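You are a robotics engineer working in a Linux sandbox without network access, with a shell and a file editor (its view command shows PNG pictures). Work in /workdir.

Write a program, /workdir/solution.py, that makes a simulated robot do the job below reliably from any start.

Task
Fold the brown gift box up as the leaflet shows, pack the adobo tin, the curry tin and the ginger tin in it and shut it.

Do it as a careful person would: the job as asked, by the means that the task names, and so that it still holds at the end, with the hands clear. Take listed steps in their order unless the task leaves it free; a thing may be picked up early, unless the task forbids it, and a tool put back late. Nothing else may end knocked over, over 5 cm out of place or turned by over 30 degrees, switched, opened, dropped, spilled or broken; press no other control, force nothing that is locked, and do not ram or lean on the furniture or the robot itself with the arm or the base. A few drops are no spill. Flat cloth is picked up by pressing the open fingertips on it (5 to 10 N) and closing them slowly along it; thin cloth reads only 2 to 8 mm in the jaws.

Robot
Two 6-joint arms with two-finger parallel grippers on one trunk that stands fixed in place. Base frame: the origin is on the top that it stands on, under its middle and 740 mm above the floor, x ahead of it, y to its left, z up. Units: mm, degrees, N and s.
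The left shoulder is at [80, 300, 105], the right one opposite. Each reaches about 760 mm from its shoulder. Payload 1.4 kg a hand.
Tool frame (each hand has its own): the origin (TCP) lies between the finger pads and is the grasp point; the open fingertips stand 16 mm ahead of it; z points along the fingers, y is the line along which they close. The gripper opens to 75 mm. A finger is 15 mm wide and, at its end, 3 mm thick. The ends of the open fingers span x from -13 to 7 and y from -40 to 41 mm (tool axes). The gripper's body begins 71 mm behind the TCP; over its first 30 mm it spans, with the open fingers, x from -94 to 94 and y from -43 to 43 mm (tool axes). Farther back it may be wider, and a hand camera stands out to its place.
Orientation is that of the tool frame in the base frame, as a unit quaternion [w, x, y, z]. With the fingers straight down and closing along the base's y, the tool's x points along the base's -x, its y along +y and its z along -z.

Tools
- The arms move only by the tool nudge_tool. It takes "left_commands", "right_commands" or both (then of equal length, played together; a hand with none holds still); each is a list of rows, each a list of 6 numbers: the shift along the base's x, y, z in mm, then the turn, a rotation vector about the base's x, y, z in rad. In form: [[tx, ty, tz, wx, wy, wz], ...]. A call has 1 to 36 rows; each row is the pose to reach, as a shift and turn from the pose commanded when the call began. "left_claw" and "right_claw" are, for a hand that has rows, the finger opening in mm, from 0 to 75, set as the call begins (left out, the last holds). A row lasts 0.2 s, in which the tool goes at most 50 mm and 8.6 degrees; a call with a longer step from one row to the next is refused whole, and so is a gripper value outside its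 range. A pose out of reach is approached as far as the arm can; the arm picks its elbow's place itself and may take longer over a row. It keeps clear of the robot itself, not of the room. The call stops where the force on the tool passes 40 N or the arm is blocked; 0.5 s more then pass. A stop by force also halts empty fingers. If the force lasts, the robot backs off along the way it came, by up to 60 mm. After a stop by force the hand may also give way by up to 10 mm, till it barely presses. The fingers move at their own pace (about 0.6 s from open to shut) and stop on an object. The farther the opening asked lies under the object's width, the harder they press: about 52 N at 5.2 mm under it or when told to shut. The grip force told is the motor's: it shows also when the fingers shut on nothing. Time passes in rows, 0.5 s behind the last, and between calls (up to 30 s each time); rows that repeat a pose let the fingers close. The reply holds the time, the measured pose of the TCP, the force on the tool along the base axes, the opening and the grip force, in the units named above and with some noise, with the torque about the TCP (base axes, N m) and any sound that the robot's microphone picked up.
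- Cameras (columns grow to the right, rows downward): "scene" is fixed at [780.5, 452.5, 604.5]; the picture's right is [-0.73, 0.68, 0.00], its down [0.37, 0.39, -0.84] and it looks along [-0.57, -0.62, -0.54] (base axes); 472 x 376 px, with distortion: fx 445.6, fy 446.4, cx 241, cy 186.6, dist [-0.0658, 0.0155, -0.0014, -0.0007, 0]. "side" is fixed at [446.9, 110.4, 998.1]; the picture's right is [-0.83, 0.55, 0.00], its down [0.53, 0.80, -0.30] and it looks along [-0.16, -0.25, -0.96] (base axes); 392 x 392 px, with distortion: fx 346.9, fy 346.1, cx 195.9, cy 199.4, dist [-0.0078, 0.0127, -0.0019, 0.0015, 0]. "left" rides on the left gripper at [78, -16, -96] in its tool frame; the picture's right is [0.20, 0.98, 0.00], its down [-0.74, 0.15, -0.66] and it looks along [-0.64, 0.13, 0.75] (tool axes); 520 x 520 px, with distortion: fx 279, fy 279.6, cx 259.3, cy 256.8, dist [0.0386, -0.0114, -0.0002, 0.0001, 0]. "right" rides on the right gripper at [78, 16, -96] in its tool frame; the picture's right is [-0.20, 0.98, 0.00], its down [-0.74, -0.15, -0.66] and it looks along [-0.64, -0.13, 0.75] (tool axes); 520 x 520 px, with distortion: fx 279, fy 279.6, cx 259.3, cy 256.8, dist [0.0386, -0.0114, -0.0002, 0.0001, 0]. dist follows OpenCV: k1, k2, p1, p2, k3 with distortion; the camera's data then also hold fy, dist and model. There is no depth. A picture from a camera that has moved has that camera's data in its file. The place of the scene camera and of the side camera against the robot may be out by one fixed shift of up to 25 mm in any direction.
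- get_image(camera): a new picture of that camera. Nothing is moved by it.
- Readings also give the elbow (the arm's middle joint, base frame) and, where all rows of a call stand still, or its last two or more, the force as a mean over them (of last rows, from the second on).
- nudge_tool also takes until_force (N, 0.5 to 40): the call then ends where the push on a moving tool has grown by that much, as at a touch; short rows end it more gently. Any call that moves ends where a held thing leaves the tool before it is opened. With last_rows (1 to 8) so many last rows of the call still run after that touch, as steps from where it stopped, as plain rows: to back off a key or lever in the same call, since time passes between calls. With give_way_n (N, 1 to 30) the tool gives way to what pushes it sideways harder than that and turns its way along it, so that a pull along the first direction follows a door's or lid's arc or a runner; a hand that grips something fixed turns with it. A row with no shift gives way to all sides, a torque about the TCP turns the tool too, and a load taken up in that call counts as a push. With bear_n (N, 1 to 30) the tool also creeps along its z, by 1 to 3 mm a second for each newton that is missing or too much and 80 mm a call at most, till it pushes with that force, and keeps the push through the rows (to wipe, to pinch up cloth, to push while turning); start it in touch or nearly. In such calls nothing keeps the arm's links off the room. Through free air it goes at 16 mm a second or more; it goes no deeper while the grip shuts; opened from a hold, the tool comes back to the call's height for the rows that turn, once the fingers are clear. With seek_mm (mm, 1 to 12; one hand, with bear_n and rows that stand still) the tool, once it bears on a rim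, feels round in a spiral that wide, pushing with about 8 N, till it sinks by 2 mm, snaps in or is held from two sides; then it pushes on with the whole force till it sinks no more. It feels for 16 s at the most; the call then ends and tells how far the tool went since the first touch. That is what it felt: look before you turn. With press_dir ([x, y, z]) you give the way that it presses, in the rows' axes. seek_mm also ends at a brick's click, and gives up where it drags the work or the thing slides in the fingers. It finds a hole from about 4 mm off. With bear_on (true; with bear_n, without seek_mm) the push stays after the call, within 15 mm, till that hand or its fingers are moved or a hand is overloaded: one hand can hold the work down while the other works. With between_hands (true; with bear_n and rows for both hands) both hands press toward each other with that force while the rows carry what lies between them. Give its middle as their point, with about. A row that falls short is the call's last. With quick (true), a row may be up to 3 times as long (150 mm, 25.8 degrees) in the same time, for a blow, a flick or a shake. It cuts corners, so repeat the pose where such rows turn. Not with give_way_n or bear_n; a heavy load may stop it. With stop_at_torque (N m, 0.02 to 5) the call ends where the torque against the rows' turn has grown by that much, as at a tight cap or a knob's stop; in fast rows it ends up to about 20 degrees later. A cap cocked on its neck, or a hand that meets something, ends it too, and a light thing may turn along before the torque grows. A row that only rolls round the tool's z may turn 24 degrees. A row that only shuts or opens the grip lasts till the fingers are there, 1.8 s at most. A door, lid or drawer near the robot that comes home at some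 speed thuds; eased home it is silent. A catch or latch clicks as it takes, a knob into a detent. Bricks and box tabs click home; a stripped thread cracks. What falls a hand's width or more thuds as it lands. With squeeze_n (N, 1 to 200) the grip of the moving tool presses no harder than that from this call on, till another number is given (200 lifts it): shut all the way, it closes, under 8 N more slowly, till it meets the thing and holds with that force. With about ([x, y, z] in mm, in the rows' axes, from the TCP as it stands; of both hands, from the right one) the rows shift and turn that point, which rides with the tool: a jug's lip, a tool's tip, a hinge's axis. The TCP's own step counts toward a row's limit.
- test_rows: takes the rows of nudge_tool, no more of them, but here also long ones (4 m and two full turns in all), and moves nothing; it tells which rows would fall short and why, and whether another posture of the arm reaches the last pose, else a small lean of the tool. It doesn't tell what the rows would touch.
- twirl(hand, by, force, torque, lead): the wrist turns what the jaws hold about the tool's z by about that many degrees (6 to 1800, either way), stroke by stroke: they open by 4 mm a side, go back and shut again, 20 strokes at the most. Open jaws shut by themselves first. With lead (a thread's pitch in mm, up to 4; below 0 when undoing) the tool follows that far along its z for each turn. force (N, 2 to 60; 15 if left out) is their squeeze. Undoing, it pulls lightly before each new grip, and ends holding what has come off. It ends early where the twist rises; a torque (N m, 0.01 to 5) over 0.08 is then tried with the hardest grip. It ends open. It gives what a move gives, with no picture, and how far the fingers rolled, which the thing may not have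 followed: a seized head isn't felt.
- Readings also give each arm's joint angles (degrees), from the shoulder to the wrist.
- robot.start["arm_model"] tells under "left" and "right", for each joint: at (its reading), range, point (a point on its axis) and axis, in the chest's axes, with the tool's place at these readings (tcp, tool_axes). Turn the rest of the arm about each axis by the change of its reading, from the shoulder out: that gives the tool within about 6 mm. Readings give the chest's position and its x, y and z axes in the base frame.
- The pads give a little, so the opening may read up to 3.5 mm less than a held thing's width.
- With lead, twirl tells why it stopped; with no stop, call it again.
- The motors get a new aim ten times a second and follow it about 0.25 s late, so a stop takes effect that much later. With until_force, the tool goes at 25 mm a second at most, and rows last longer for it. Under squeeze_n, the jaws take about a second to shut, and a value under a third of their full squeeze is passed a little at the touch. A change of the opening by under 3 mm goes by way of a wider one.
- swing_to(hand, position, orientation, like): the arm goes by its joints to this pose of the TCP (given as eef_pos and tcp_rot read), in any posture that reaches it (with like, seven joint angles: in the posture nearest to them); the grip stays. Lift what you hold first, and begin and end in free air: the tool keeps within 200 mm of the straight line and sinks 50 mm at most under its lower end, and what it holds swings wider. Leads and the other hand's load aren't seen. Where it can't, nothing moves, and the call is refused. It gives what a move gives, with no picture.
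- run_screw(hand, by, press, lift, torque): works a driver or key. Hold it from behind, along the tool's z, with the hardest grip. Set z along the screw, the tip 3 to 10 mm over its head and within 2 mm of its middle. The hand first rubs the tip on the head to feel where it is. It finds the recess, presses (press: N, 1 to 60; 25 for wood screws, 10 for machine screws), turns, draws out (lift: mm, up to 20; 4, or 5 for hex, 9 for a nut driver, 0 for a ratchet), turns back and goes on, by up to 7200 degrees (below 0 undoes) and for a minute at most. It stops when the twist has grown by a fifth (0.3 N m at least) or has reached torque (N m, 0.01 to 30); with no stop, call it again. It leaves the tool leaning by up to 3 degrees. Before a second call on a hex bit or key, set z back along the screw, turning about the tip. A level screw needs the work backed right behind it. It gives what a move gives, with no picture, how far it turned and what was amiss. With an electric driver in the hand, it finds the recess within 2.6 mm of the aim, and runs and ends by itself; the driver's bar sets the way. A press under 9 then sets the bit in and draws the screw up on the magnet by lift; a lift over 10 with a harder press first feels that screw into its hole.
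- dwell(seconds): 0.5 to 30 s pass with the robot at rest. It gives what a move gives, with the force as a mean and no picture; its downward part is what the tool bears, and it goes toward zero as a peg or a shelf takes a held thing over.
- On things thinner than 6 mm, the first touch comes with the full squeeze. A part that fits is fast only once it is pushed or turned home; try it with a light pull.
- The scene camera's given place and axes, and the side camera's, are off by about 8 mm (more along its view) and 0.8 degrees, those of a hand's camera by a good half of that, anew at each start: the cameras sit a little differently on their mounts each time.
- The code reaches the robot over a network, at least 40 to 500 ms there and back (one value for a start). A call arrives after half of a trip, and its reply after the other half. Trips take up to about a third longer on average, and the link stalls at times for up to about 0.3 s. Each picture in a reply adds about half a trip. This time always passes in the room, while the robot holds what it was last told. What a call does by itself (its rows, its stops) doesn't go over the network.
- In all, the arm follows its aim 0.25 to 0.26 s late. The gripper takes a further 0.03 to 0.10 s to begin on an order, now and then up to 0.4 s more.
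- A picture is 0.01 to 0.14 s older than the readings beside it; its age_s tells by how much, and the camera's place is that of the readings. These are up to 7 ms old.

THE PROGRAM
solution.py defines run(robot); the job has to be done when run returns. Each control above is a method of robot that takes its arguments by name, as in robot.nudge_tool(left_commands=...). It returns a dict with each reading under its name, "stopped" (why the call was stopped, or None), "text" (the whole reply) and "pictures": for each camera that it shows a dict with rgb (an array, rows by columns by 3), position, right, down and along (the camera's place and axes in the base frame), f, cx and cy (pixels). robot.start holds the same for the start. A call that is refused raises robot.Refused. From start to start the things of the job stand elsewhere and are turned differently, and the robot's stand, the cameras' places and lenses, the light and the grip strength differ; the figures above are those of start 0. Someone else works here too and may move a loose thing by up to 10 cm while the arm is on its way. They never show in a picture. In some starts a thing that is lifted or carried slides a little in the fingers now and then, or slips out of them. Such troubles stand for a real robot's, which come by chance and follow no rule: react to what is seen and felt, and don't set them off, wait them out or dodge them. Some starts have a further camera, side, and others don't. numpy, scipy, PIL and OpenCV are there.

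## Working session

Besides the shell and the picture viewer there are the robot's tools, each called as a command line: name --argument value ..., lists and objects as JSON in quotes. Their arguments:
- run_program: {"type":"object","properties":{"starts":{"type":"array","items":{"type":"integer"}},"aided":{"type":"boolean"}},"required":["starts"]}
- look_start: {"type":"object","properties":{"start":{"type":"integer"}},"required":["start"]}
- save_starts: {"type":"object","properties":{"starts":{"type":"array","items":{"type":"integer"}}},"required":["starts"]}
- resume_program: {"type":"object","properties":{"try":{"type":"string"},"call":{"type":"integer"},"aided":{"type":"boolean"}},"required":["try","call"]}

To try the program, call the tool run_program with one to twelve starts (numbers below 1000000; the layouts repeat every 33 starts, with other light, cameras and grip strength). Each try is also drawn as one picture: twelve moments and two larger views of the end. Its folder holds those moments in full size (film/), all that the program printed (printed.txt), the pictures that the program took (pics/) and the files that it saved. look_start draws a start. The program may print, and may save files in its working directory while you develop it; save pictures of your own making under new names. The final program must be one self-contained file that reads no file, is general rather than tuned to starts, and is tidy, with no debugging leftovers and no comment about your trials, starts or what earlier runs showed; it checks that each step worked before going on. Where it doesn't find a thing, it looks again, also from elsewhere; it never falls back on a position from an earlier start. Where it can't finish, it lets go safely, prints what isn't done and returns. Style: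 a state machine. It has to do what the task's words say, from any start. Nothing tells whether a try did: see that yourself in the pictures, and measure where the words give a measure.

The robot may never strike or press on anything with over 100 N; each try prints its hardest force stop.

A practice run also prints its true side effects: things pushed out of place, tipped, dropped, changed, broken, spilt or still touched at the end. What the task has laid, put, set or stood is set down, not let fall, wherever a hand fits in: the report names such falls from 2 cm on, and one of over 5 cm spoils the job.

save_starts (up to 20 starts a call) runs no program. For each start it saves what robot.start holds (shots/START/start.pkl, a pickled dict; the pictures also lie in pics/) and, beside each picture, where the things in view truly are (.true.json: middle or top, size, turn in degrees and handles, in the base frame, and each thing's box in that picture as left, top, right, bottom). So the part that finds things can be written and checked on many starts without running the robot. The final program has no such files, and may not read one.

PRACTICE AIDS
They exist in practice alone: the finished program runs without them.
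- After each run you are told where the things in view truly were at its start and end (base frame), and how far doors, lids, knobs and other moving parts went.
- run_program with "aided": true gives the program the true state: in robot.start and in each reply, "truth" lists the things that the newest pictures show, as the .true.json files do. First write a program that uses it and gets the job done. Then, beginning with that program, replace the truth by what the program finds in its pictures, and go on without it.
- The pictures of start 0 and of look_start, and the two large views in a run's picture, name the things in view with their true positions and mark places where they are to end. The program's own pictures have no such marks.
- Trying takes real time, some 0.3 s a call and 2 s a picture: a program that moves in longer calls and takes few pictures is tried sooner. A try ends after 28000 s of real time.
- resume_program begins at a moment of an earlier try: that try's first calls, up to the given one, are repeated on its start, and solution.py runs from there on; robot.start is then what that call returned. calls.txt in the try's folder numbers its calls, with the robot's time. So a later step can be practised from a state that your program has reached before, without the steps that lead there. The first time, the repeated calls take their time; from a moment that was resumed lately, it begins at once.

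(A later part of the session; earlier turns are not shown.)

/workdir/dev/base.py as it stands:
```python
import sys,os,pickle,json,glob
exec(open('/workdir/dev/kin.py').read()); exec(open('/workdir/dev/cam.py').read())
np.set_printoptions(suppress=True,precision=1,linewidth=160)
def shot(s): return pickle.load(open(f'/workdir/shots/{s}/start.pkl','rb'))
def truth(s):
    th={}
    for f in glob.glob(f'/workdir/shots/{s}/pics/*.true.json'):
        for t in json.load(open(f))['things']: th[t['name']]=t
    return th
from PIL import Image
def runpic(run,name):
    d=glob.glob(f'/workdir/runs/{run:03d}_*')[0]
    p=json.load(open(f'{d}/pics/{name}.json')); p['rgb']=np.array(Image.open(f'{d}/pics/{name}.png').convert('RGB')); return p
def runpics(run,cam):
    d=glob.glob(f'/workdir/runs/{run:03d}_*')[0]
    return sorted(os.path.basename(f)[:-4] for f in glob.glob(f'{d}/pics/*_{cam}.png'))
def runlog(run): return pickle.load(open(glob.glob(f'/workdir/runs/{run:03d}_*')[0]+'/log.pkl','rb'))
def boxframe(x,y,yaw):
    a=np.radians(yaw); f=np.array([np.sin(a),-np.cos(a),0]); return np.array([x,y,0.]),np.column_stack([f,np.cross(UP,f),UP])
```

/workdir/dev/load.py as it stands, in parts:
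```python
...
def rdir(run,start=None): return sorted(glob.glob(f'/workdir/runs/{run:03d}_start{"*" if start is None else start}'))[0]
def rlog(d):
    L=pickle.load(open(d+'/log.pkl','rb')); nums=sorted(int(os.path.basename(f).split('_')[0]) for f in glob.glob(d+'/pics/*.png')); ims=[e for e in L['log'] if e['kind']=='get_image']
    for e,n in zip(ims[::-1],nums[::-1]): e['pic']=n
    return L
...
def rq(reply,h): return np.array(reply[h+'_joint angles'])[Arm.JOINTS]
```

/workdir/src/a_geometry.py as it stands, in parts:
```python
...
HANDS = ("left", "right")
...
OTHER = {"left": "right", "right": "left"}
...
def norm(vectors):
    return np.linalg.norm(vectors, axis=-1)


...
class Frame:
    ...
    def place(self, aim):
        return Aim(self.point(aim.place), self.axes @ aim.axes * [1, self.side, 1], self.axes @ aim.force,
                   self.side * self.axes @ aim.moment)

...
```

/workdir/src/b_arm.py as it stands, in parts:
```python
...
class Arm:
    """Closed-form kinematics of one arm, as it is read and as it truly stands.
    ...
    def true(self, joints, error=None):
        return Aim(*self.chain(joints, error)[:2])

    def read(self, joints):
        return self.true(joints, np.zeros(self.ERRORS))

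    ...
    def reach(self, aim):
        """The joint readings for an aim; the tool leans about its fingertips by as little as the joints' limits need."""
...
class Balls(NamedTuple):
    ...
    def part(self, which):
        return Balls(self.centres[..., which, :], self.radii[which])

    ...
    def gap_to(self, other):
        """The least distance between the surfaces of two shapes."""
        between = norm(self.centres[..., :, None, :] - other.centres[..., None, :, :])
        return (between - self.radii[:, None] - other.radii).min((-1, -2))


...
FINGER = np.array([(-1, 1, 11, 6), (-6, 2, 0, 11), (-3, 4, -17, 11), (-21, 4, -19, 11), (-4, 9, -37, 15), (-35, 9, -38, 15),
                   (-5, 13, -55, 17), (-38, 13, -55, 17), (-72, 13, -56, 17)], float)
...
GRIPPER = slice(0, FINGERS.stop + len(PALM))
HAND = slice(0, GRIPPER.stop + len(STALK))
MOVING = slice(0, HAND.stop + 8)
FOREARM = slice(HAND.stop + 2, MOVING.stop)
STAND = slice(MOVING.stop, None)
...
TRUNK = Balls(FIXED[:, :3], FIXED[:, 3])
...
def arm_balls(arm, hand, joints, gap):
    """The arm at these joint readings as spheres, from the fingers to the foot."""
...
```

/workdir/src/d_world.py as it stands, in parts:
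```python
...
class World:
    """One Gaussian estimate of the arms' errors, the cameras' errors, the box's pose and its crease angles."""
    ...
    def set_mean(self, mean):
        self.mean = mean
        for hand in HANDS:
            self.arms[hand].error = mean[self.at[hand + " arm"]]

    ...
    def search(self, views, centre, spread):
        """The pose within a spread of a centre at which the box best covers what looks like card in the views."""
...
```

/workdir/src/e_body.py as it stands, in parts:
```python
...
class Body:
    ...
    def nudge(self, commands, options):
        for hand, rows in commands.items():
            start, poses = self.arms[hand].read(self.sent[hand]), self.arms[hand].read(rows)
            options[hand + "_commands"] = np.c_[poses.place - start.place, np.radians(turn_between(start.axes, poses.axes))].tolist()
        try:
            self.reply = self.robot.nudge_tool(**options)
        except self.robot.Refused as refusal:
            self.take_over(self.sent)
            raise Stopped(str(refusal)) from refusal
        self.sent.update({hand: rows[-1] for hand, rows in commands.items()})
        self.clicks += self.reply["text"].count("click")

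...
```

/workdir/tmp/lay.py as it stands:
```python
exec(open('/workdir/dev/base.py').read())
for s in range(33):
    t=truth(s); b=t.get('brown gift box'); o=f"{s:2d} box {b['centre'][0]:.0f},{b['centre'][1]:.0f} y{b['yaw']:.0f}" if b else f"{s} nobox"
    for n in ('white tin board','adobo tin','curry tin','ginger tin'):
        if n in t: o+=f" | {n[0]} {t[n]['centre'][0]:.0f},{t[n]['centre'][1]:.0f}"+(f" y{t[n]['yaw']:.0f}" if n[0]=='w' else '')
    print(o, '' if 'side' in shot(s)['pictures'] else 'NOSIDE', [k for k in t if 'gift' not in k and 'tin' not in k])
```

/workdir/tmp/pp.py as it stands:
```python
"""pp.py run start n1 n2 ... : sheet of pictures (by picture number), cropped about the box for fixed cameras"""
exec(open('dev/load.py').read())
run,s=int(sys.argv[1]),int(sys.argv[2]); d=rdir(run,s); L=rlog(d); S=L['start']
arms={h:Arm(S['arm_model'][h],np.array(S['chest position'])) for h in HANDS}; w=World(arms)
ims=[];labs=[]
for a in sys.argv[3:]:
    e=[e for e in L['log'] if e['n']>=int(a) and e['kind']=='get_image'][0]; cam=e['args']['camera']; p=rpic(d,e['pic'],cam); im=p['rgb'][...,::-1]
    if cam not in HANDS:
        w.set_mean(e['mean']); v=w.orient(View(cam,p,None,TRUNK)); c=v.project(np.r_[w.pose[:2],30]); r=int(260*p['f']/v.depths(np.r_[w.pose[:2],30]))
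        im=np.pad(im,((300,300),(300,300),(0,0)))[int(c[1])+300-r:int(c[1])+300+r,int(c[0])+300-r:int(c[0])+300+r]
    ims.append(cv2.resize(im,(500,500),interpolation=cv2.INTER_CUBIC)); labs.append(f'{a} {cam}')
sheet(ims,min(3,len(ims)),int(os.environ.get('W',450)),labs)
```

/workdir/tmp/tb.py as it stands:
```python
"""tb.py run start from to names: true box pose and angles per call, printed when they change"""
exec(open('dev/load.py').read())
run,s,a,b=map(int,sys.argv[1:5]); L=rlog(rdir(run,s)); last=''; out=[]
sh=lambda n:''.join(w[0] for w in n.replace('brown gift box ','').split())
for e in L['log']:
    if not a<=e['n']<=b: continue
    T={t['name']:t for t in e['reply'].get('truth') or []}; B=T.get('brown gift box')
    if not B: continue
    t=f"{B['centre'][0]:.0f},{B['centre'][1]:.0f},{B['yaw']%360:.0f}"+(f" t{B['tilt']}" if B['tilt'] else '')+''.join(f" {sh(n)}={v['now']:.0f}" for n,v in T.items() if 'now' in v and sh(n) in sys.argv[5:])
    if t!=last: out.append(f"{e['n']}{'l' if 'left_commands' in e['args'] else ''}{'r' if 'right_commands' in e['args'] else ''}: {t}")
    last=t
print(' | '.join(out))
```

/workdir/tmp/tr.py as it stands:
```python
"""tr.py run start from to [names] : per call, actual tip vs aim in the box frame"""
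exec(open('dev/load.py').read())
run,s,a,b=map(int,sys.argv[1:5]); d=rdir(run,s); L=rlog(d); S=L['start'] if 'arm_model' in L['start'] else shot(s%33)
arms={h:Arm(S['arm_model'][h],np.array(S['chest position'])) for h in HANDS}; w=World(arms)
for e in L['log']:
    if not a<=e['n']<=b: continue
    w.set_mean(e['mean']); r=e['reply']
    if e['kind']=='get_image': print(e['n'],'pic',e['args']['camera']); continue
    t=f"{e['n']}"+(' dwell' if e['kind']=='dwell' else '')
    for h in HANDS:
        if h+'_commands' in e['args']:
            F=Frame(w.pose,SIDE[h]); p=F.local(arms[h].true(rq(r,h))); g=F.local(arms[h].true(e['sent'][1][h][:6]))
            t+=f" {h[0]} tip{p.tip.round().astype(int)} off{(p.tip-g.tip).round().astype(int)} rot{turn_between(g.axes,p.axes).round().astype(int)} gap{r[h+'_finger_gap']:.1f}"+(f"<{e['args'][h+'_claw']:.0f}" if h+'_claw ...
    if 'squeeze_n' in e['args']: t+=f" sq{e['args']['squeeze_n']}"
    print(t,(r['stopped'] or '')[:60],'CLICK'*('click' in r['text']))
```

```bash
cd /workdir && for s in 2 7 1; do echo "-- $s"; awk '/== .* fetch_tin/{f=1} /== .* fold_wings/{f=0} f' runs/094_start$s/notes.txt | grep -v station | cut -c1-170 | head -34; done; python3 tmp/lay.py | head -40
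```

```text
-- 2
== 277 fetch_tin
295 L 331,-126,251 e10,-5,-1
   !! 299 the arm would meet the robot's body; short by 11.0 mm and 0.0 degrees)
   !! 300 the arm would meet the robot's body; short by 23.0 mm and 1.0 degrees)
TROUBLE an arm fell short of its aim @ fetch_tin move play send go_on
== 300 recover
311 L 332,-124,251 e11,-3,-1
== 311 fetch_tin
== 320 stow_tin
   adobo tin at [  7. -58.  12.] true [296.0, -166.0, 12.0]
== 331 fetch_tin
   !! 335  the arm would meet the robot's body; short by 5.0 mm and 0.0 degrees)
   !! 336 the arm would meet the robot's body; short by 17.0 mm and 1.0 degrees)
TROUBLE an arm fell short of its aim @ fetch_tin move play send go_on
== 336 recover
347 L 333,-124,251 e11,-2,-1
== 347 fetch_tin
   !! 354  the arm would meet the robot's body; short by 4.0 mm and 0.0 degrees)
   !! 355 the arm would meet the robot's body; short by 14.0 mm and 0.0 degrees)
   !! 357 the arm would meet the robot's body; short by 13.0 mm and 0.0 degrees)
== 359 stow_tin
   curry tin at [ 4. -3. 12.] true [317.0, -118.0, 12.0]
== 370 fetch_tin
== 376 stow_tin
   ginger tin at [ 4. 42. 12.] true [334.0, -67.0, 12.0]
-- 7
== 311 fetch_tin
329 L 318,-132,256 e-2,-4,-1 li=95/89
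== 335 stow_tin
   adobo tin at [  5. -52.  12.] true [301.0, -175.0, 12.0]
== 346 fetch_tin
TROUBLE the left hand has not got the curry tin @ fetch_tin check_grip
== 351 recover
   unseen l
   unseen l
   unseen l
366 L 318,-133,256 e-2,-4,-1
== 366 fetch_tin
TROUBLE the curry tin does not stay in its place @ fetch_tin
== 392 recover
   unseen l
   unseen l
   unseen l
407 L 318,-133,256 e-2,-4,-1
== 407 fetch_tin
TROUBLE the left hand has not got the curry tin @ fetch_tin check_grip
== 419 recover
   unseen l
   unseen l
   unseen l
434 L 318,-133,256 e-2,-4,-1
== 434 fetch_tin
TROUBLE the curry tin is not in sight @ fetch_tin seek_tin
-- 1
== 323 fetch_tin
341 L 316,-137,254 e-2,0,0
== 347 stow_tin
   adobo tin at [  6. -50.  12.] true [297.0, -177.0, 12.0]
== 358 fetch_tin
== 364 stow_tin
   curry tin at [ 1. -3. 12.] true [314.0, -133.0, 21.0]
== 375 fetch_tin
== 381 stow_tin
   ginger tin at [-0. 30. 12.] true [326.0, -86.0, 20.0]
 0 box 286,-243 y59 | w 276,170 y49 | a 342,112 | c 276,170 | g 209,227  []
 1 box 246,-264 y110 | w 229,114 y130 | a 297,170 | c 229,114 | g 161,58  []
 2 box 234,-229 y122 | w 196,150 y-80 | a 109,135 | c 196,150 | g 283,165  []
 3 box 278,-218 y81 | w 216,120 y-76 | a 130,99 | c 216,120 | g 301,141  []
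 4 box 281,-108 y61 | w 235,278 y8 | a 248,191 | c 235,278 | g 222,365  []
 5 box 264,146 y64 | a 369,609 | c 285,635 | g 201,661  []
 6 box 292,-232 y83 | w 263,179 y-124 | a 190,228 | c 263,179 | g 336,130  []
 7 box 250,-202 y107 | w 167,100 y89 | a 255,99 | c 167,100 | g 79,101  []
 8 box 268,-195 y106 | w 225,160 y-94 | a 137,166 | c 225,160 | g 313,154  []
 9 box 244,203 y123 | w 207,524 y-140 | a 150,591 | c 207,524 | g 264,457  []
10 box 271,-209 y76 | w 259,224 y-175 | a 252,312 | c 259,224 | g 266,137  []
11 box 300,-229 y102 | w 240,115 y-68 | a 159,82 | c 240,115 | g 322,149  []
12 box 339,216 y98 | a 7,468 | c 95,475 | g 183,483  []
13 box 227,-177 y102 | w 248,159 y-148 | a 202,234 | c 248,159 | g 294,84  []
14 box 340,182 y88 | a 51,529 | c 130,569 | g 208,609  []
15 box 215,-47 y18 | w 358,279 y80 | a 445,263 | c 358,279 | g 272,295  []
16 box 340,205 y67 | a 162,615 | c 244,583 | g 325,550  []
17 box 271,-230 y127 | w 295,161 y-169 | a 278,247 | c 295,161 | g 311,74  []
18 box 239,163 y105 | a 222,677 | c 192,594 | g 162,511  []
19 box 288,-154 y107 | w 290,192 y77 | a 376,172 | c 290,192 | g 205,212  []
20 box 272,214 y88 | a 35,598 | c 119,625 | g 202,651  []
21 box 260,-312 y117 | w 198,120 y129 | a 267,176 | c 198,120 | g 130,65  []
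22 box 230,-318 y101 | w 228,104 y50 | a 296,48 | c 228,104 | g 161,161  []
23 box 294,-226 y107 | w 225,164 y-101 | a 139,182 | c 225,164 | g 311,147  []
24 box 325,6 y112 | w 234,385 y29 | a 277,308 | c 234,385 | g 192,462  []
25 box 281,190 y71 | a 116,598 | c 201,623 | g 285,648  []
26 box 300,-200 y79 | w 251,195 y-84 | a 164,186 | c 251,195 | g 339,204  []
27 box 265,-307 y125 | w 297,72 y119 | a 375,114 | c 297,72 | g 220,30  []
28 box 230,190 y123 | a 67,594 | c 148,627 | g 230,661  []
29 box 244,182 y64 | a 124,584 | c 193,639 | g 263,693  []
30 box 260,-222 y112 | w 220,94 y65 | a 300,56 | c 220,94 | g 141,132  []
31 box 242,239 y79 | a 69,613 | c 156,624 | g 244,635  []
32 box 248,128 y73 | a 366,592 | c 289,635 | g 213,679  []
```

```bash
cd /workdir && python3 - <<'EOF'
exec(open('dev/load.py').read())
for s,a,b in ((1,355,400),(7,330,353),(2,295,376)):
    L=rlog(rdir(94,s)); last={}
    S=L['start']; arms={h:Arm(S['arm_model'][h],np.array(S['chest position'])) for h in HANDS}; w=World(arms); print('--',s)
    for e in L['log']:
        if not a<=e['n']<=b: continue
        t=''
        for x in e['reply'].get('truth') or []:
            if ('tin' in x['name'] or 'board' in x['name']):
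                v=(np.array(x['centre']).round().astype(int).tolist(),x.get('tilt'))
                if last.get(x['name'])!=v: t+=f" {x['name'][:3]}{v[0]}t{v[1]}"; last[x['name']]=v
        if e['kind']=='nudge_tool' and 'left_commands' in e['args'] and (t or s==7):
            w.set_mean(e['mean']); p=arms['left'].true(rq(e['reply'],'left')); t+=f" | tcp{p.place.round()} z{p.axes[:,2].round(2)*100} x{p.axes[:,0].round(2)*100} gap{e['reply']['left_finger_gap']}"
        if t and (s!=2 or 'tcp' in t): print(e['n'],re.sub(r'\[ +','[',re.sub(r'\.? +',' ',t)))
EOF
grep -n "TIN_GAPS\|^TINS\|BOARD_HEIGHT\|TIN_R\|TIN_H" src/*.py | head; sed -n '/^def find_tin/,/^class TableEdge/p' src/d_world.py; python3 tmp/pp.py 94 7 347 348 353
```

```text
-- 1
355  ado[297, -177, 12]t0 cur[232, 114, 17]t0 gin[164, 58, 17]t0
356  whi[232, 113, 4]t0 | tcp[331 88 106.] z[-15 -62 -77.] x[21 74 -64.] gap58.9
363  cur[233, 111, 17]t0 gin[168, 58, 17]t0 whi[236, 114, 4]t0 | tcp[226 115 25.] z[22 -21 -95.] x[-67 68 -31.] gap50.1
364  cur[234, 113, 57]t1 | tcp[227 117 66.] z[22 -20 -95.] x[-67 68 -30.] gap50.1
365  cur[322, 56, 98]t15 | tcp[322 64 105.] z[-13 -53 -84.] x[22 81 -54.] gap50.1
368  ado[297, -181, 12]t0 cur[316, -138, 21]t24 | tcp[314 -131 27.] z[-5 -30 -95.] x[25 92 -30.] gap50.0
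370  cur[317, -138, 21]t23 | tcp[313 -128 24.] z[-4 -30 -95.] x[25 92 -30.] gap58.7
371  cur[314, -133, 21]t21 | tcp[307 -108 102.] z[-12 -49 -87.] x[24 83 -50.] gap58.7
380  gin[168, 55, 17]t0 whi[243, 117, 4]t0 | tcp[162 60 25.] z[12 -16 -98.] x[-56 80 -20.] gap49.8
381  gin[171, 56, 47]t1 | tcp[165 60 65.] z[13 -15 -98.] x[-56 80 -19.] gap49.9
382  gin[314, 29, 89]t15 | tcp[315 40 104.] z[-10 -43 -90.] x[24 86 -44.] gap49.9
384  gin[314, 28, 89]t15
385  cur[314, -134, 21]t22 gin[326, -86, 20]t21 | tcp[324 -78 37.] z[-2 -19 -98.] x[25 95 -18.] gap49.9
386  cur[313, -134, 21]t22 | tcp[325 -77 38.] z[-1 -19 -98.] x[25 95 -19.] gap49.9
-- 7
330  ado[255, 100, 17]t0 cur[167, 100, 17]t0 gin[79, 101, 17]t0 whi[167, 100, 4]t0 | tcp[254 104 90.] z[7 -41 -91.] x[-10 90 -42.] gap74.3
332  | tcp[255 98 61.] z[41 -8 -91.] x[-88 22 -41.] gap74.3
333  ado[255, 99, 17]t0 | tcp[252 101 26.] z[40 -7 -92.] x[-89 22 -40.] gap74.5
334  ado[258, 95, 17]t0 cur[170, 100, 17]t0 gin[82, 101, 17]t0 whi[170, 101, 4]t0 | tcp[255 94 25.] z[42 -9 -90.] x[-88 21 -43.] gap49.8
335  ado[254, 99, 54]t2 | tcp[253 98 63.] z[40 -7 -91.] x[-89 22 -41.] gap49.8
336  ado[319, 91, 98]t14 | tcp[325 96 105.] z[-13 -62 -78.] x[18 76 -63.] gap49.8
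339  ado[303, -178, 12]t1 | tcp[302 -176 20.] z[-8 -40 -91.] x[21 89 -40.] gap49.8
340  ado[303, -178, 13]t1 | tcp[302 -175 20.] z[-7 -41 -91.] x[21 88 -42.] gap49.8
341  ado[302, -178, 12]t0 | tcp[304 -177 21.] z[-5 -42 -91.] x[21 88 -42.] gap58.5
342  ado[301, -175, 12]t0 | tcp[301 -131 100.] z[-12 -58 -80.] x[19 78 -59.] gap58.6
344  | tcp[324 95 107.] z[-13 -63 -77.] x[18 75 -64.] gap58.6
347  | tcp[167 104 94.] z[16 -28 -95.] x[-42 85 -32.] gap74.9
349  cur[225, 100, 17]t0 | tcp[171 103 61.] z[10 -29 -95.] x[-27 91 -31.] gap74.9
350  cur[226, 100, 17]t1 | tcp[169 105 38.] z[10 -29 -95.] x[-27 91 -30.] gap74.4
351  cur[213, 88, 33]t88 gin[90, 95, 17]t0 whi[178, 95, 4]t0 | tcp[176 99 25.] z[12 -31 -94.] x[-26 91 -33.] gap0.1
352  | tcp[176 99 25.] z[12 -31 -94.] x[-26 91 -33.] gap0.1
353  cur[216, 89, 34]t76 gin[85, 91, 17]t0 whi[173, 91, 4]t0 | tcp[181 98 26.] z[15 -31 -94.] x[-26 91 -34.] gap30.0
-- 2
296  whi[196, 150, 4]t0 | tcp[127 141 95.] z[-18 -39 -90.] x[44 79 -43.] gap74.5
298  ado[140, 132, 17]t0 | tcp[125 138 63.] z[-19 -38 -91.] x[44 79 -42.] gap74.5
319  ado[141, 134, 17]t0 cur[197, 149, 17]t0 gin[283, 164, 17]t0 whi[197, 149, 4]t0 | tcp[152 133 25.] z[40 -14 -91.] x[-86 30 -42.] gap49.8
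320  ado[141, 133, 59]t0 | tcp[153 133 67.] z[40 -14 -91.] x[-86 29 -42.] gap49.8
321  ado[339, 96, 100]t15 | tcp[356 98 107.] z[-22 -60 -77.] x[24 73 -64.] gap49.6
324  ado[299, -170, 12]t1 | tcp[310 -171 21.] z[-14 -39 -91.] x[29 86 -42.] gap49.6
325  ado[298, -170, 12]t1 | tcp[311 -171 22.] z[-15 -39 -91.] x[29 86 -42.] gap49.6
326  ado[299, -170, 12]t0 | tcp[310 -171 22.] z[-15 -39 -91.] x[29 86 -42.] gap58.9
327  ado[296, -166, 12]t0 | tcp[313 -125 103.] z[-21 -56 -80.] x[26 76 -60.] gap58.9
357  cur[197, 150, 17]t0 | tcp[210 151 33.] z[21 -22 -95.] x[-63 71 -31.] gap49.9
359  cur[199, 148, 52]t0 | tcp[211 150 68.] z[21 -23 -95.] x[-63 71 -31.] gap49.6
360  cur[334, 71, 93]t15 | tcp[351 75 107.] z[-17 -52 -84.] x[27 79 -55.] gap49.6
363  cur[317, -118, 12]t0 | tcp[330 -118 28.] z[-9 -29 -95.] x[30 90 -30.] gap49.6
375  gin[284, 166, 17]t0 whi[198, 151, 4]t0 | tcp[297 165 25.] z[19 -6 -98.] x[-93 32 -20.] gap49.9
376  gin[286, 166, 59]t0 | tcp[298 164 67.] z[19 -6 -98.] x[-93 32 -20.] gap49.9
src/d_world.py:386:TINS = {"adobo tin": (135, 35), "curry tin": (17, 12), "ginger tin": (268, 32)}
src/d_world.py:387:TIN_RADIUS, TIN_HEIGHT, BOARD_HEIGHT = 25.5, 18, 8
src/d_world.py:388:TIN_GAPS = (42, 56)
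src/d_world.py:404:def find_tin(views, name, centre, reach, grain, floor=BOARD_HEIGHT, edge=None):
src/d_world.py:406:    grid = ground_grid(centre, reach + 45, grain, floor + 0.6 * TIN_HEIGHT)
src/d_world.py:408:    disc, ring = ((part / part.sum()).astype(np.float32) for part in (away < TIN_RADIUS - 3, abs(away - 40) < 4))
src/d_world.py:421:            best, place = scores[peak], np.array([hull["m10"] / hull["m00"], hull["m01"] / hull["m00"], floor + TIN_HEIGHT / 2])
src/h_job.py:122:        return BOARD_HEIGHT if (abs(self.board.inside(place)[:2]) < (50, 140)).all() else 0
src/h_job.py:428:        self.check_grip(hand, "the " + name, *TIN_GAPS)
src/h_job.py:437:        self.check_grip(hand, "the " + name, *TIN_GAPS)
def find_tin(views, name, centre, reach, grain, floor=BOARD_HEIGHT, edge=None):
    """The middle of the tin that stands on a floor of this height within reach of a centre, or None."""
    grid = ground_grid(centre, reach + 45, grain, floor + 0.6 * TIN_HEIGHT)
    away = norm(ground_grid((0, 0), 45 // grain * grain, grain, 0))
    disc, ring = ((part / part.sum()).astype(np.float32) for part in (away < TIN_RADIUS - 3, abs(away - 40) < 4))
    allowed = (norm(grid[..., :2] - centre[:2]) < reach) & (edge.overhang(grid) < -10 if edge else True)
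    best, place = 0.22, None
    for view in views:
        shown = view.shows(grid).astype(np.float32)
        colours = view.sample(view.project(grid))
        alike = (tin_likeness(colours, name) * shown).astype(np.float32)
        around = np.maximum(alike, (warmth(colours) * shown).astype(np.float32) * (floor > CARD))
        scores = (cv2.filter2D(alike, -1, disc) - cv2.filter2D(around, -1, ring)) * allowed
        peak = np.unravel_index(scores.argmax(), scores.shape)
        if scores[peak] > best:
            blob = grid[(alike > 0.4) & (norm(grid - grid[peak]) < 38)][:, :2].astype(np.float32)
            hull = cv2.moments(cv2.convexHull(blob))
            best, place = scores[peak], np.array([hull["m10"] / hull["m00"], hull["m01"] / hull["m00"], floor + TIN_HEIGHT / 2])
    return place


class TableEdge(NamedTuple):
```

View /workdir/tmp/a.png

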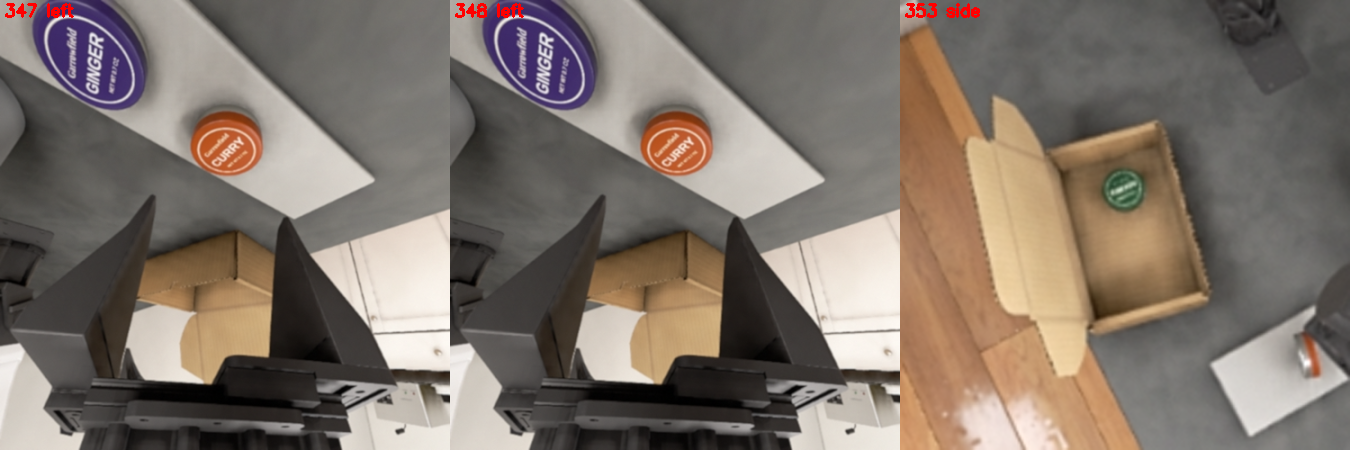

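```bash
cd /workdir && python3 - <<'EOF'
exec(open('dev/load.py').read())
def parts(arm,h,q,gap):
    W=arm_balls(arm,h,q,gap); out=[]
    for name,A,B,m in (('mov-trunk',W.part(MOVING),TRUNK,12),('fore-trunk',W.part(FOREARM),TRUNK,22),('hand-stand',W.part(HAND),W.part(STAND),5)):
        D=norm(A.centres[:,None]-B.centres)-A.radii[:,None]-B.radii; i,j=np.unravel_index(D.argmin(),D.shape); out.append(f"{name} {D.min()-m:.0f} ({i},{B.centres[j].round()})")
    return ' '.join(out)
for r,s in ((94,2),(94,0),(94,7),(94,29),(94,1),(93,2)):
    L=rlog(rdir(r,s)); S=L['start']; Z={h:Arm(S['arm_model'][h],np.array(S['chest position'])) for h in HANDS}
    for e in L['log']:
        m=re.search(r"(left|right) hand out of reach.*?row (\d+).*?: the arm would meet (.*?);",e['reply']['text'])
        if m:
            h=m[1]; q=rq(e['reply'],h); o=OTHER[h]
            print(s,e['n'],h[0],m[3][4:14],Z[h].read(q).place.round(),q.round(),parts(Z[h],h,q,e['reply'][h+'_finger_gap']) if 'body' in m[3] else f"other {arm_balls(Z[h],h,q,40).part(MOVING).gap_to(arm_balls(Z[o],o,rq(e['reply'],o),40)):.0f} cmd {arm_balls(Z[h],h,q,40).part(MOVING).gap_to(arm_balls(Z[o],o,e['sent'][0][o],40)):.0f}")
print(len(FINGER)*2,GRIPPER,HAND,MOVING)
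EOF
cat tmp/ko2.py | head -20
```

```text
2 299 l robot's bo [115. 154.  41.] [ 59. -30. 145.  55.  68. -56.] mov-trunk -7 (11,[ 68. 220.  40.]) fore-trunk 140 (0,[  0.   0. 292.]) hand-stand 17 (32,[ 70. 283. 105.])
2 300 l robot's bo [115. 154.  41.] [ 59. -30. 145.  54.  68. -56.] mov-trunk -7 (11,[ 68. 220.  40.]) fore-trunk 140 (0,[  0.   0. 292.]) hand-stand 17 (32,[ 70. 283. 105.])
2 335 l robot's bo [195. 161.  35.] [ 45. -18. 140.  44.  88.  -2.] mov-trunk 22 (32,[ 68. 220.  40.]) fore-trunk 160 (5,[ 68. 340.  40.]) hand-stand -1 (32,[ 74. 286. 105.])
2 336 l robot's bo [196. 160.  35.] [ 44. -18. 140.  44.  88.  -2.] mov-trunk 22 (32,[ 68. 220.  40.]) fore-trunk 160 (5,[ 68. 340.  40.]) hand-stand 0 (32,[ 74. 286. 105.])
2 354 l robot's bo [197. 165.  33.] [ 44. -18. 140.  44.  89.  -3.] mov-trunk 22 (32,[ 68. 220.  40.]) fore-trunk 160 (5,[ 68. 340.  40.]) hand-stand -2 (32,[ 74. 286. 105.])
2 355 l robot's bo [198. 163.  31.] [ 44. -18. 140.  43.  89.  -3.] mov-trunk 20 (32,[ 68. 220.  40.]) fore-trunk 160 (5,[ 68. 340.  40.]) hand-stand -1 (32,[ 74. 286. 105.])
2 357 l robot's bo [198. 164.  30.] [ 44. -18. 141.  43.  89.  -3.] mov-trunk 19 (32,[ 68. 220.  40.]) fore-trunk 161 (5,[ 68. 340.  40.]) hand-stand -1 (32,[ 74. 286. 105.])
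0 122 l other arm [ 301. -134.  150.] [ 64.   9. 111.  -2.  94. -23.] other -12 cmd -9
0 200 l other arm [ 431. -134.  174.] [ 39.  36.  65.  27.  46. -17.] other 3 cmd 3
7 103 r other arm [ 260. -233.   26.] [ 30.  -5. 132.  55.  89. -77.] other 15 cmd 3
29 114 r other arm [371.  65. 171.] [ 43.   9. 102.  14.  66. -15.] other 14 cmd 16
29 118 l other arm [270. 187.  34.] [ 37.  -1. 127.  54.  88. -70.] other 11 cmd 17
1 467 r other arm [ 298. -166.  159.] [ 45. -15. 114.  61. 128.  62.] other 16 cmd 6
2 136 r robot's bo [ 244. -299.   63.] [  12.  -28.  140.   64.   89. -113.] mov-trunk 75 (19,[  68. -260.   40.]) fore-trunk 157 (5,[  68. -300.   40.]) hand-stand 27 (25,[  80. -296.  105.])
18 slice(0, 29, None) slice(0, 33, None) slice(0, 41, None)
exec(open('dev/load.py').read())
import re
ok=[]
for d in sorted(sum((glob.glob(f'runs/{int(r):03d}_*') for r in sys.argv[1:]),[])):
    L=rlog(d); S=L['start']; arms={h:Arm(S['arm_model'][h],np.array(S['chest position'])) for h in HANDS}; w=World(arms); zero={h:Arm(S['arm_model'][h],np.array(S['chest position'])) for h in HANDS}; t=''
    for e in L['log']:
        if e['kind']!='nudge_tool': continue
        w.set_mean(e['mean']); m=re.search(r"(left|right) hand out of reach.*?\(row (\d+): (.*?);",e['reply']['text'])
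        for h in HANDS:
            if h+'_commands' not in e['args']: continue
            r=np.array(e['args'][h+'_commands']); s=zero[h].read(e['sent'][0][h]); q=zero[h].solve(Aim(s.place+r[:,:3],turn(np.degrees(r[:,3:]))@s.axes))[0]
            c=trunk_clearance(arm_balls(arms[h],h,q,e['reply'][h+'_finger_gap']))
            if m and m[1]==h:
                if 'body' in m[3]: t+=f" {e['n']}:{c[int(m[2])-1]:.0f}"
            else: ok.append(c.min())
    print(d[5:],t)
print(np.sort(ok)[:60:3])
```

```bash
cd /workdir && for s in 7 29 0; do echo "-- $s"; awk '/== .* raise_back/{f=1} /== .* roll_side/{c++} c>1{f=0} f' runs/094_start$s/notes.txt | grep -v "station\|unseen" | cut -c1-200 | head -24; done
```

```text
-- 7
== 93 raise_back
   !! 103 1: the arm would meet the other arm; short by 25.0 mm and 1.0 degrees)
TROUBLE an arm fell short of its aim @ raise_back release move play send go_on
111 L 321,-237,286 e6,7,-6 fr=50/54 ba=80/79 li=9/8 lw=0/-5
== 111 crease_back
   STOP 112 stopped in row 14 (left hand): the arm was blocked; the commanded pose is now the measured one
125 L 330,-237,284 e-1,-2,-1 ba=95/95 li=-14/-14 lbe=-42/-42 rbe=-42/-42
== 125 fold_ears
140 L 309,-260,267 e-2,-3,0 fr=86/89
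157 L 311,-261,266 e-2,-3,-1 ba=83/82 lfe=96/96 lbe=95/94
== 157 roll_side
   STOP 166 stopped in row 7 (left hand): the force on the tool passed its limit at 40 N (the readings are from after the stop); the commanded
TROUBLE stopped in row 7 (left hand): the force on the tool passed its limit at 40 N (the readings are from after the stop); the commanded pose is now the mea @ roll_side raise_side perform move play 
== 166 recover
184 L 332,-272,272 e-2,-3,-0 fr=54/54 ba=88/88
-- 29
== 107 raise_back
   !! 114 12: the arm would meet the other arm; short by 6.0 mm and 1.0 degrees)
   !! 118  1: the arm would meet the other arm; short by 9.0 mm and 0.0 degrees)
123 L 333,184,253 e-6,4,0 fr=53/53 ba=87/90 li=6/0
== 123 crease_back
   STOP 124 stopped in row 17 (right hand): the arm was blocked; the commanded pose is now the measured one
137 L 344,188,255 e-8,3,0 ba=95/95 li=-10/-13 fl=0/-48 lbe=-43/-42 lw=-7/0 rbe=-45/-42 rw=-7/-0
== 137 fold_ears
152 L 306,259,271 e-8,2,0 fr=87/88 ba=94/88
169 L 307,258,271 e-8,2,0 ba=84/82 rfe=97/97 rbe=96/96
== 169 roll_side
   STOP 178 stopped in row 7 (right hand): the force on the tool passed its limit at 40 N (the readings are from after the stop); the commande
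TROUBLE stopped in row 7 (right hand): the force on the tool passed its limit at 40 N (the readings are from after the stop); the commanded pose is now the me @ roll_side raise_side perform move play 
== 178 recover
196 L 329,272,265 e-8,3,1 fr=52/54 fl=-19/-48 li=-9
-- 0
== 107 raise_back
121 L 354,-219,289 e-8,-1,-1 fr=53/54 ba=93/93
== 121 crease_back
   !! 122 7: the arm would meet the other arm; short by 15.0 mm and 6.0 degrees)
TROUBLE an arm fell short of its aim @ crease_back perform move play send go_on
== 122 recover
140 L 277,-219,322 e-8,21,-11 ba=75/72
== 140 turn_round
TROUBLE the place [ 234. -296.  112.] is out of reach @ turn_round hold_front take do approach travel reach
== 145 recover
159 L 276,-238,332 e-9,2,-1 li=-7/-4
== 159 fetch_box
177 L 341,-152,333 e-6,0,-1 ba=71/66
== 177 turn_round
193 L 357,-222,277 e-8,1,-2 t1 fr=91/97
== 193 raise_back
   !! 194 4 at its end (1 is at the shoulder); short by 12.0 mm and 4.0 degrees)
   !! 200 6: the arm would meet the other arm; short by 22.0 mm and 4.0 degrees)
TROUBLE an arm fell short of its aim @ raise_back perform move play send go_on
== 200 recover
214 L 386,-212,271 e-9,-1,-1 fr=56/56 ba=64/67 li=-1/-4
== 214 turn_round
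229 L 359,-203,290 e-8,-0,-1 fr=88/89
== 229 raise_back
```

```bash
cd /workdir && python3 tmp/tr.py 94 7 160 166 | grep -v pic; python3 tmp/tr.py 94 29 172 178 | grep -v pic; python3 tmp/tb.py 94 7 158 170 low lfe lbe bw fw;  python3 tmp/tb.py 94 29 170 182 row rfe rbe bw fw; grep -n "STOP" runs/094_*/notes.txt | cut -c1-130; python3 - <<'EOF'
exec(open('dev/load.py').read())
for s,n,h in ((7,166,'left'),(29,178,'right')):
    L=rlog(rdir(94,s))
    for e in L['log']:
        if n-1<=e['n']<=n and e['kind']=='nudge_tool': print(s,e['n'],{k:(len(v) if 'comm' in k else v) for k,v in e['args'].items()},[ (e['reply'][x+'_wrist_force'],e['reply'][x+'_eef_pos'],rq(e['reply'],x).round()) for x in HANDS])
EOF
```

```text
160 l tip[-104  171   37] off[  6   1 -13] rot[-1  0  1] gap0.0<0  
161 l tip[-64  98  29] off[  4   8 -19] rot[-1 -1  1] gap0.0  
162 l tip[-97 173  36] off[  3   3 -14] rot[-1  0  1] gap0.0  
163 l tip[  3 265  42] off[ 3  0 -8] rot[-2  0  2] gap0.0<0  
165 r tip[66 64 39] off[-1  2  6] rot[0 0 0] gap2.0  
166 l tip[ -2 246   5] off[-2 31 -7] rot[-1  0  1] gap0.0 stopped in row 7 (left hand): the force on the tool passed i 
172 r tip[-102  168   31] off[  8  -2 -19] rot[-3  0  1] gap0.0<0  
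173 r tip[-62  92  24] off[  6   2 -24] rot[-3 -1  0] gap0.0  
174 r tip[-92 169  29] off[  8  -1 -21] rot[-3  0  1] gap0.0  
175 r tip[  8 262  32] off[  8  -3 -18] rot[-3  0  2] gap0.0<0  
177 l tip[62 64 34] off[-4  3  1] rot[2 2 0] gap2.3  
178 r tip[ -1 244  10] off[-1 29 -2] rot[-4  1  1] gap0.0 stopped in row 7 (right hand): the force on the tool passed  
158l: 313,-258,266 fw=89 lbe=94 low=1 bw=82 | 161l: 310,-256,268 lbe=94 fw=89 low=1 lfe=96 bw=92 | 162l: 311,-257,267 fw=89 lbe=94 low=1 bw=92 | 163l: 311,-257,267 fw=89 bw=92 low=1 lfe=96 | 165r: 312,-259,267 t8 fw=89 low=1 bw=92 lfe=96 | 166l: 312,-259,267 t9 fw=89 low=1 bw=92 lfe=96 | 169l: 312,-259,267 t8 fw=89 bw=92 lfe=96
170r: 315,257,271 fw=88 rbe=96 row=0 bw=82 | 172r: 315,257,271 fw=88 rbe=96 row=-0 bw=82 | 173r: 311,254,269 rbe=96 fw=87 row=0 bw=92 rfe=97 | 174r: 312,255,270 fw=87 rbe=96 row=0 bw=92 rfe=97 | 175r: 312,255,270 fw=88 row=0 bw=92 rfe=97 | 177l: 316,261,271 t5 fw=88 bw=92 row=-0 rfe=97 | 178r: 316,261,271 t5 fw=88 row=-0 bw=92 rfe=97 | 181r: 316,261,271 t5 fw=88 bw=92 rfe=97
runs/094_start0/notes.txt:52:   STOP 247 stopped in row 20 (left hand): the arm was blocked; the commanded pose is now the measure
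runs/094_start0/notes.txt:71:   STOP 337 stopped in row 5 (left hand): the force on the tool passed its limit at 40 N (the reading
runs/094_start1/notes.txt:37:   STOP 250 stopped in row 13 (left hand): the arm was blocked; the commanded pose is now the measure
runs/094_start1/notes.txt:93:   STOP 550 stopped in row 2 (left hand): the held thing left the tool; the commanded pose is now the
runs/094_start16/notes.txt:24:   STOP 168 stopped in row 2 (right hand): the held thing left the tool; the commanded pose is now t
runs/094_start16/notes.txt:25:   STOP 170 stopped in row 4 (right hand): the held thing left the tool; the commanded pose is now t
runs/094_start2/notes.txt:26:   STOP 172 stopped in row 4 (left hand): the held thing left the tool; the commanded pose is now the
runs/094_start2/notes.txt:28:   STOP 193 stopped in row 13 (left hand): the arm was blocked; the commanded pose is now the measure
runs/094_start2/notes.txt:29:   STOP 194 stopped in row 3 (left hand): the arm was blocked; the commanded pose is now the measured
runs/094_start24/notes.txt:10:   STOP 67 stopped in row 6 (right hand): the force on the tool passed its limit at 40 N (the readin
runs/094_start29/notes.txt:22:   STOP 124 stopped in row 17 (right hand): the arm was blocked; the commanded pose is now the measu
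runs/094_start29/notes.txt:29:   STOP 178 stopped in row 7 (right hand): the force on the tool passed its limit at 40 N (the readi
runs/094_start7/notes.txt:23:   STOP 112 stopped in row 14 (left hand): the arm was blocked; the commanded pose is now the measure
runs/094_start7/notes.txt:30:   STOP 166 stopped in row 7 (left hand): the force on the tool passed its limit at 40 N (the reading
runs/094_start7/notes.txt:41:   STOP 232 stopped in row 13 (left hand): the arm was blocked; the commanded pose is now the measure
7 165 {'right_commands': 6} [([4.6, -1.0, 0.5], [326.2, 19.1, 50.2], array([ 30.,  12., 122.,  12.,  55.,  27.])), ([-1.4, 2.9, 7.0], [240.0, -332.6, 50.3], array([-45.,   8., 130.,  66.,  62.,  41.]))]
7 166 {'left_commands': 9} [([3.2, -2.4, -1.5], [330.4, -0.1, 14.0], array([ 31.,  20., 125.,  -2.,  52.,  30.])), ([-0.8, 0.1, 2.1], [240.0, -332.3, 50.8], array([-45.,   8., 130.,  66.,  61.,  41.]))]
29 177 {'left_commands': 6} [([-1.9, -2.8, 3.7], [243.1, 335.8, 43.3], array([-44.,   8., 130.,  64.,  63.,  41.])), ([3.3, 1.3, 0.1], [309.1, -15.3, 42.4], array([ 31.,   8., 131.,   2.,  56.,  35.]))]
29 178 {'right_commands': 9} [([-0.2, 0.7, 0.9], [243.5, 335.7, 44.1], array([-44.,   8., 130.,  64.,  63.,  41.])), ([1.3, 2.2, 0.8], [315.8, 2.0, 18.7], array([ 32.,  16., 134., -14.,  53.,  39.]))]
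```

```bash
cd /workdir && grep -n -B1 -A3 "doubled" runs/094_start{1,16,24}/notes.txt | cut -c10-150 | grep -v "station\|unseen" | head -40; python3 tmp/tr.py 94 24 62 67 | grep -v pic;  python3 tmp/tb.py 94 24 58 72 fw lfe rfe
```

```text
start1/notes.txt-26-== 165 roll_side
start1/notes.txt:27:TROUBLE the left hand has not got the doubled side wall @ roll_side sink_tabs check_grip
start1/notes.txt-28-== 196 recover

start16/notes.txt-25-   STOP 170 stopped in row 4 (right hand): the held thing left the tool; the commanded pose is now the measured one
start16/notes.txt:26:TROUBLE the right hand has not got the doubled side wall @ roll_side sink_tabs check_grip
start16/notes.txt-27-== 185 recover
start16/notes.txt-29-201 L 302,241,266 e-4,0,-1 fr=55/55 ba=81/83 fl=8/0 lw=7/0 rbe=88/89 ro=53/51 rt=47/55 ri=60/50

start24/notes.txt-28-== 170 roll_side
start24/notes.txt:29:TROUBLE the left hand has not got the doubled side wall @ roll_side sink_tabs check_grip
start24/notes.txt-30-== 201 recover
start24/notes.txt-32-217 L 326,-257,275 e-9,-1,0 fr=54/55 ba=81/82 fl=6/2 lbe=88/89 lo=53/51 lt=44/57 li=62/47

start24/notes.txt-38-236 L 304,-256,269 e-9,-1,-1 fr=88/88
start24/notes.txt:39:TROUBLE the left hand has not got the doubled side wall @ roll_side sink_tabs check_grip
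start24/notes.txt-40-== 263 recover
start24/notes.txt-41-277 L 326,-262,275 e-7,-3,0 fr=53/55 lfe=83/90 lbe=89/94
start24/notes.txt-42-== 277 roll_side

start24/notes.txt-47-297 L 305,-254,269 e-9,-1,0 fr=87/88 lbe=96/94
start24/notes.txt:48:TROUBLE the left hand has not got the doubled side wall @ roll_side sink_tabs check_grip
start24/notes.txt-49-== 324 recover
start24/notes.txt-50-338 L 324,-258,276 e-9,-1,-0 fr=55/55 lfe=93/90 li=54/47
start24/notes.txt-51-== 338 roll_side
62 r tip[  92 -143   55] off[-1  0  0] rot[0 0 0] gap39.8<40  
66 r tip[  92 -143   55] off[-1  0  0] rot[0 0 0] gap39.8<40  
67 r tip[  84 -122   17] off[ -5 -11   1] rot[0 2 0] gap39.8 stopped in row 6 (right hand): the force on the tool passed  
58: 380,10,93 lfe=48 fw=-1 | 60r: 380,10,93 lfe=48 | 62r: 380,10,93 lfe=48 fw=-1
```

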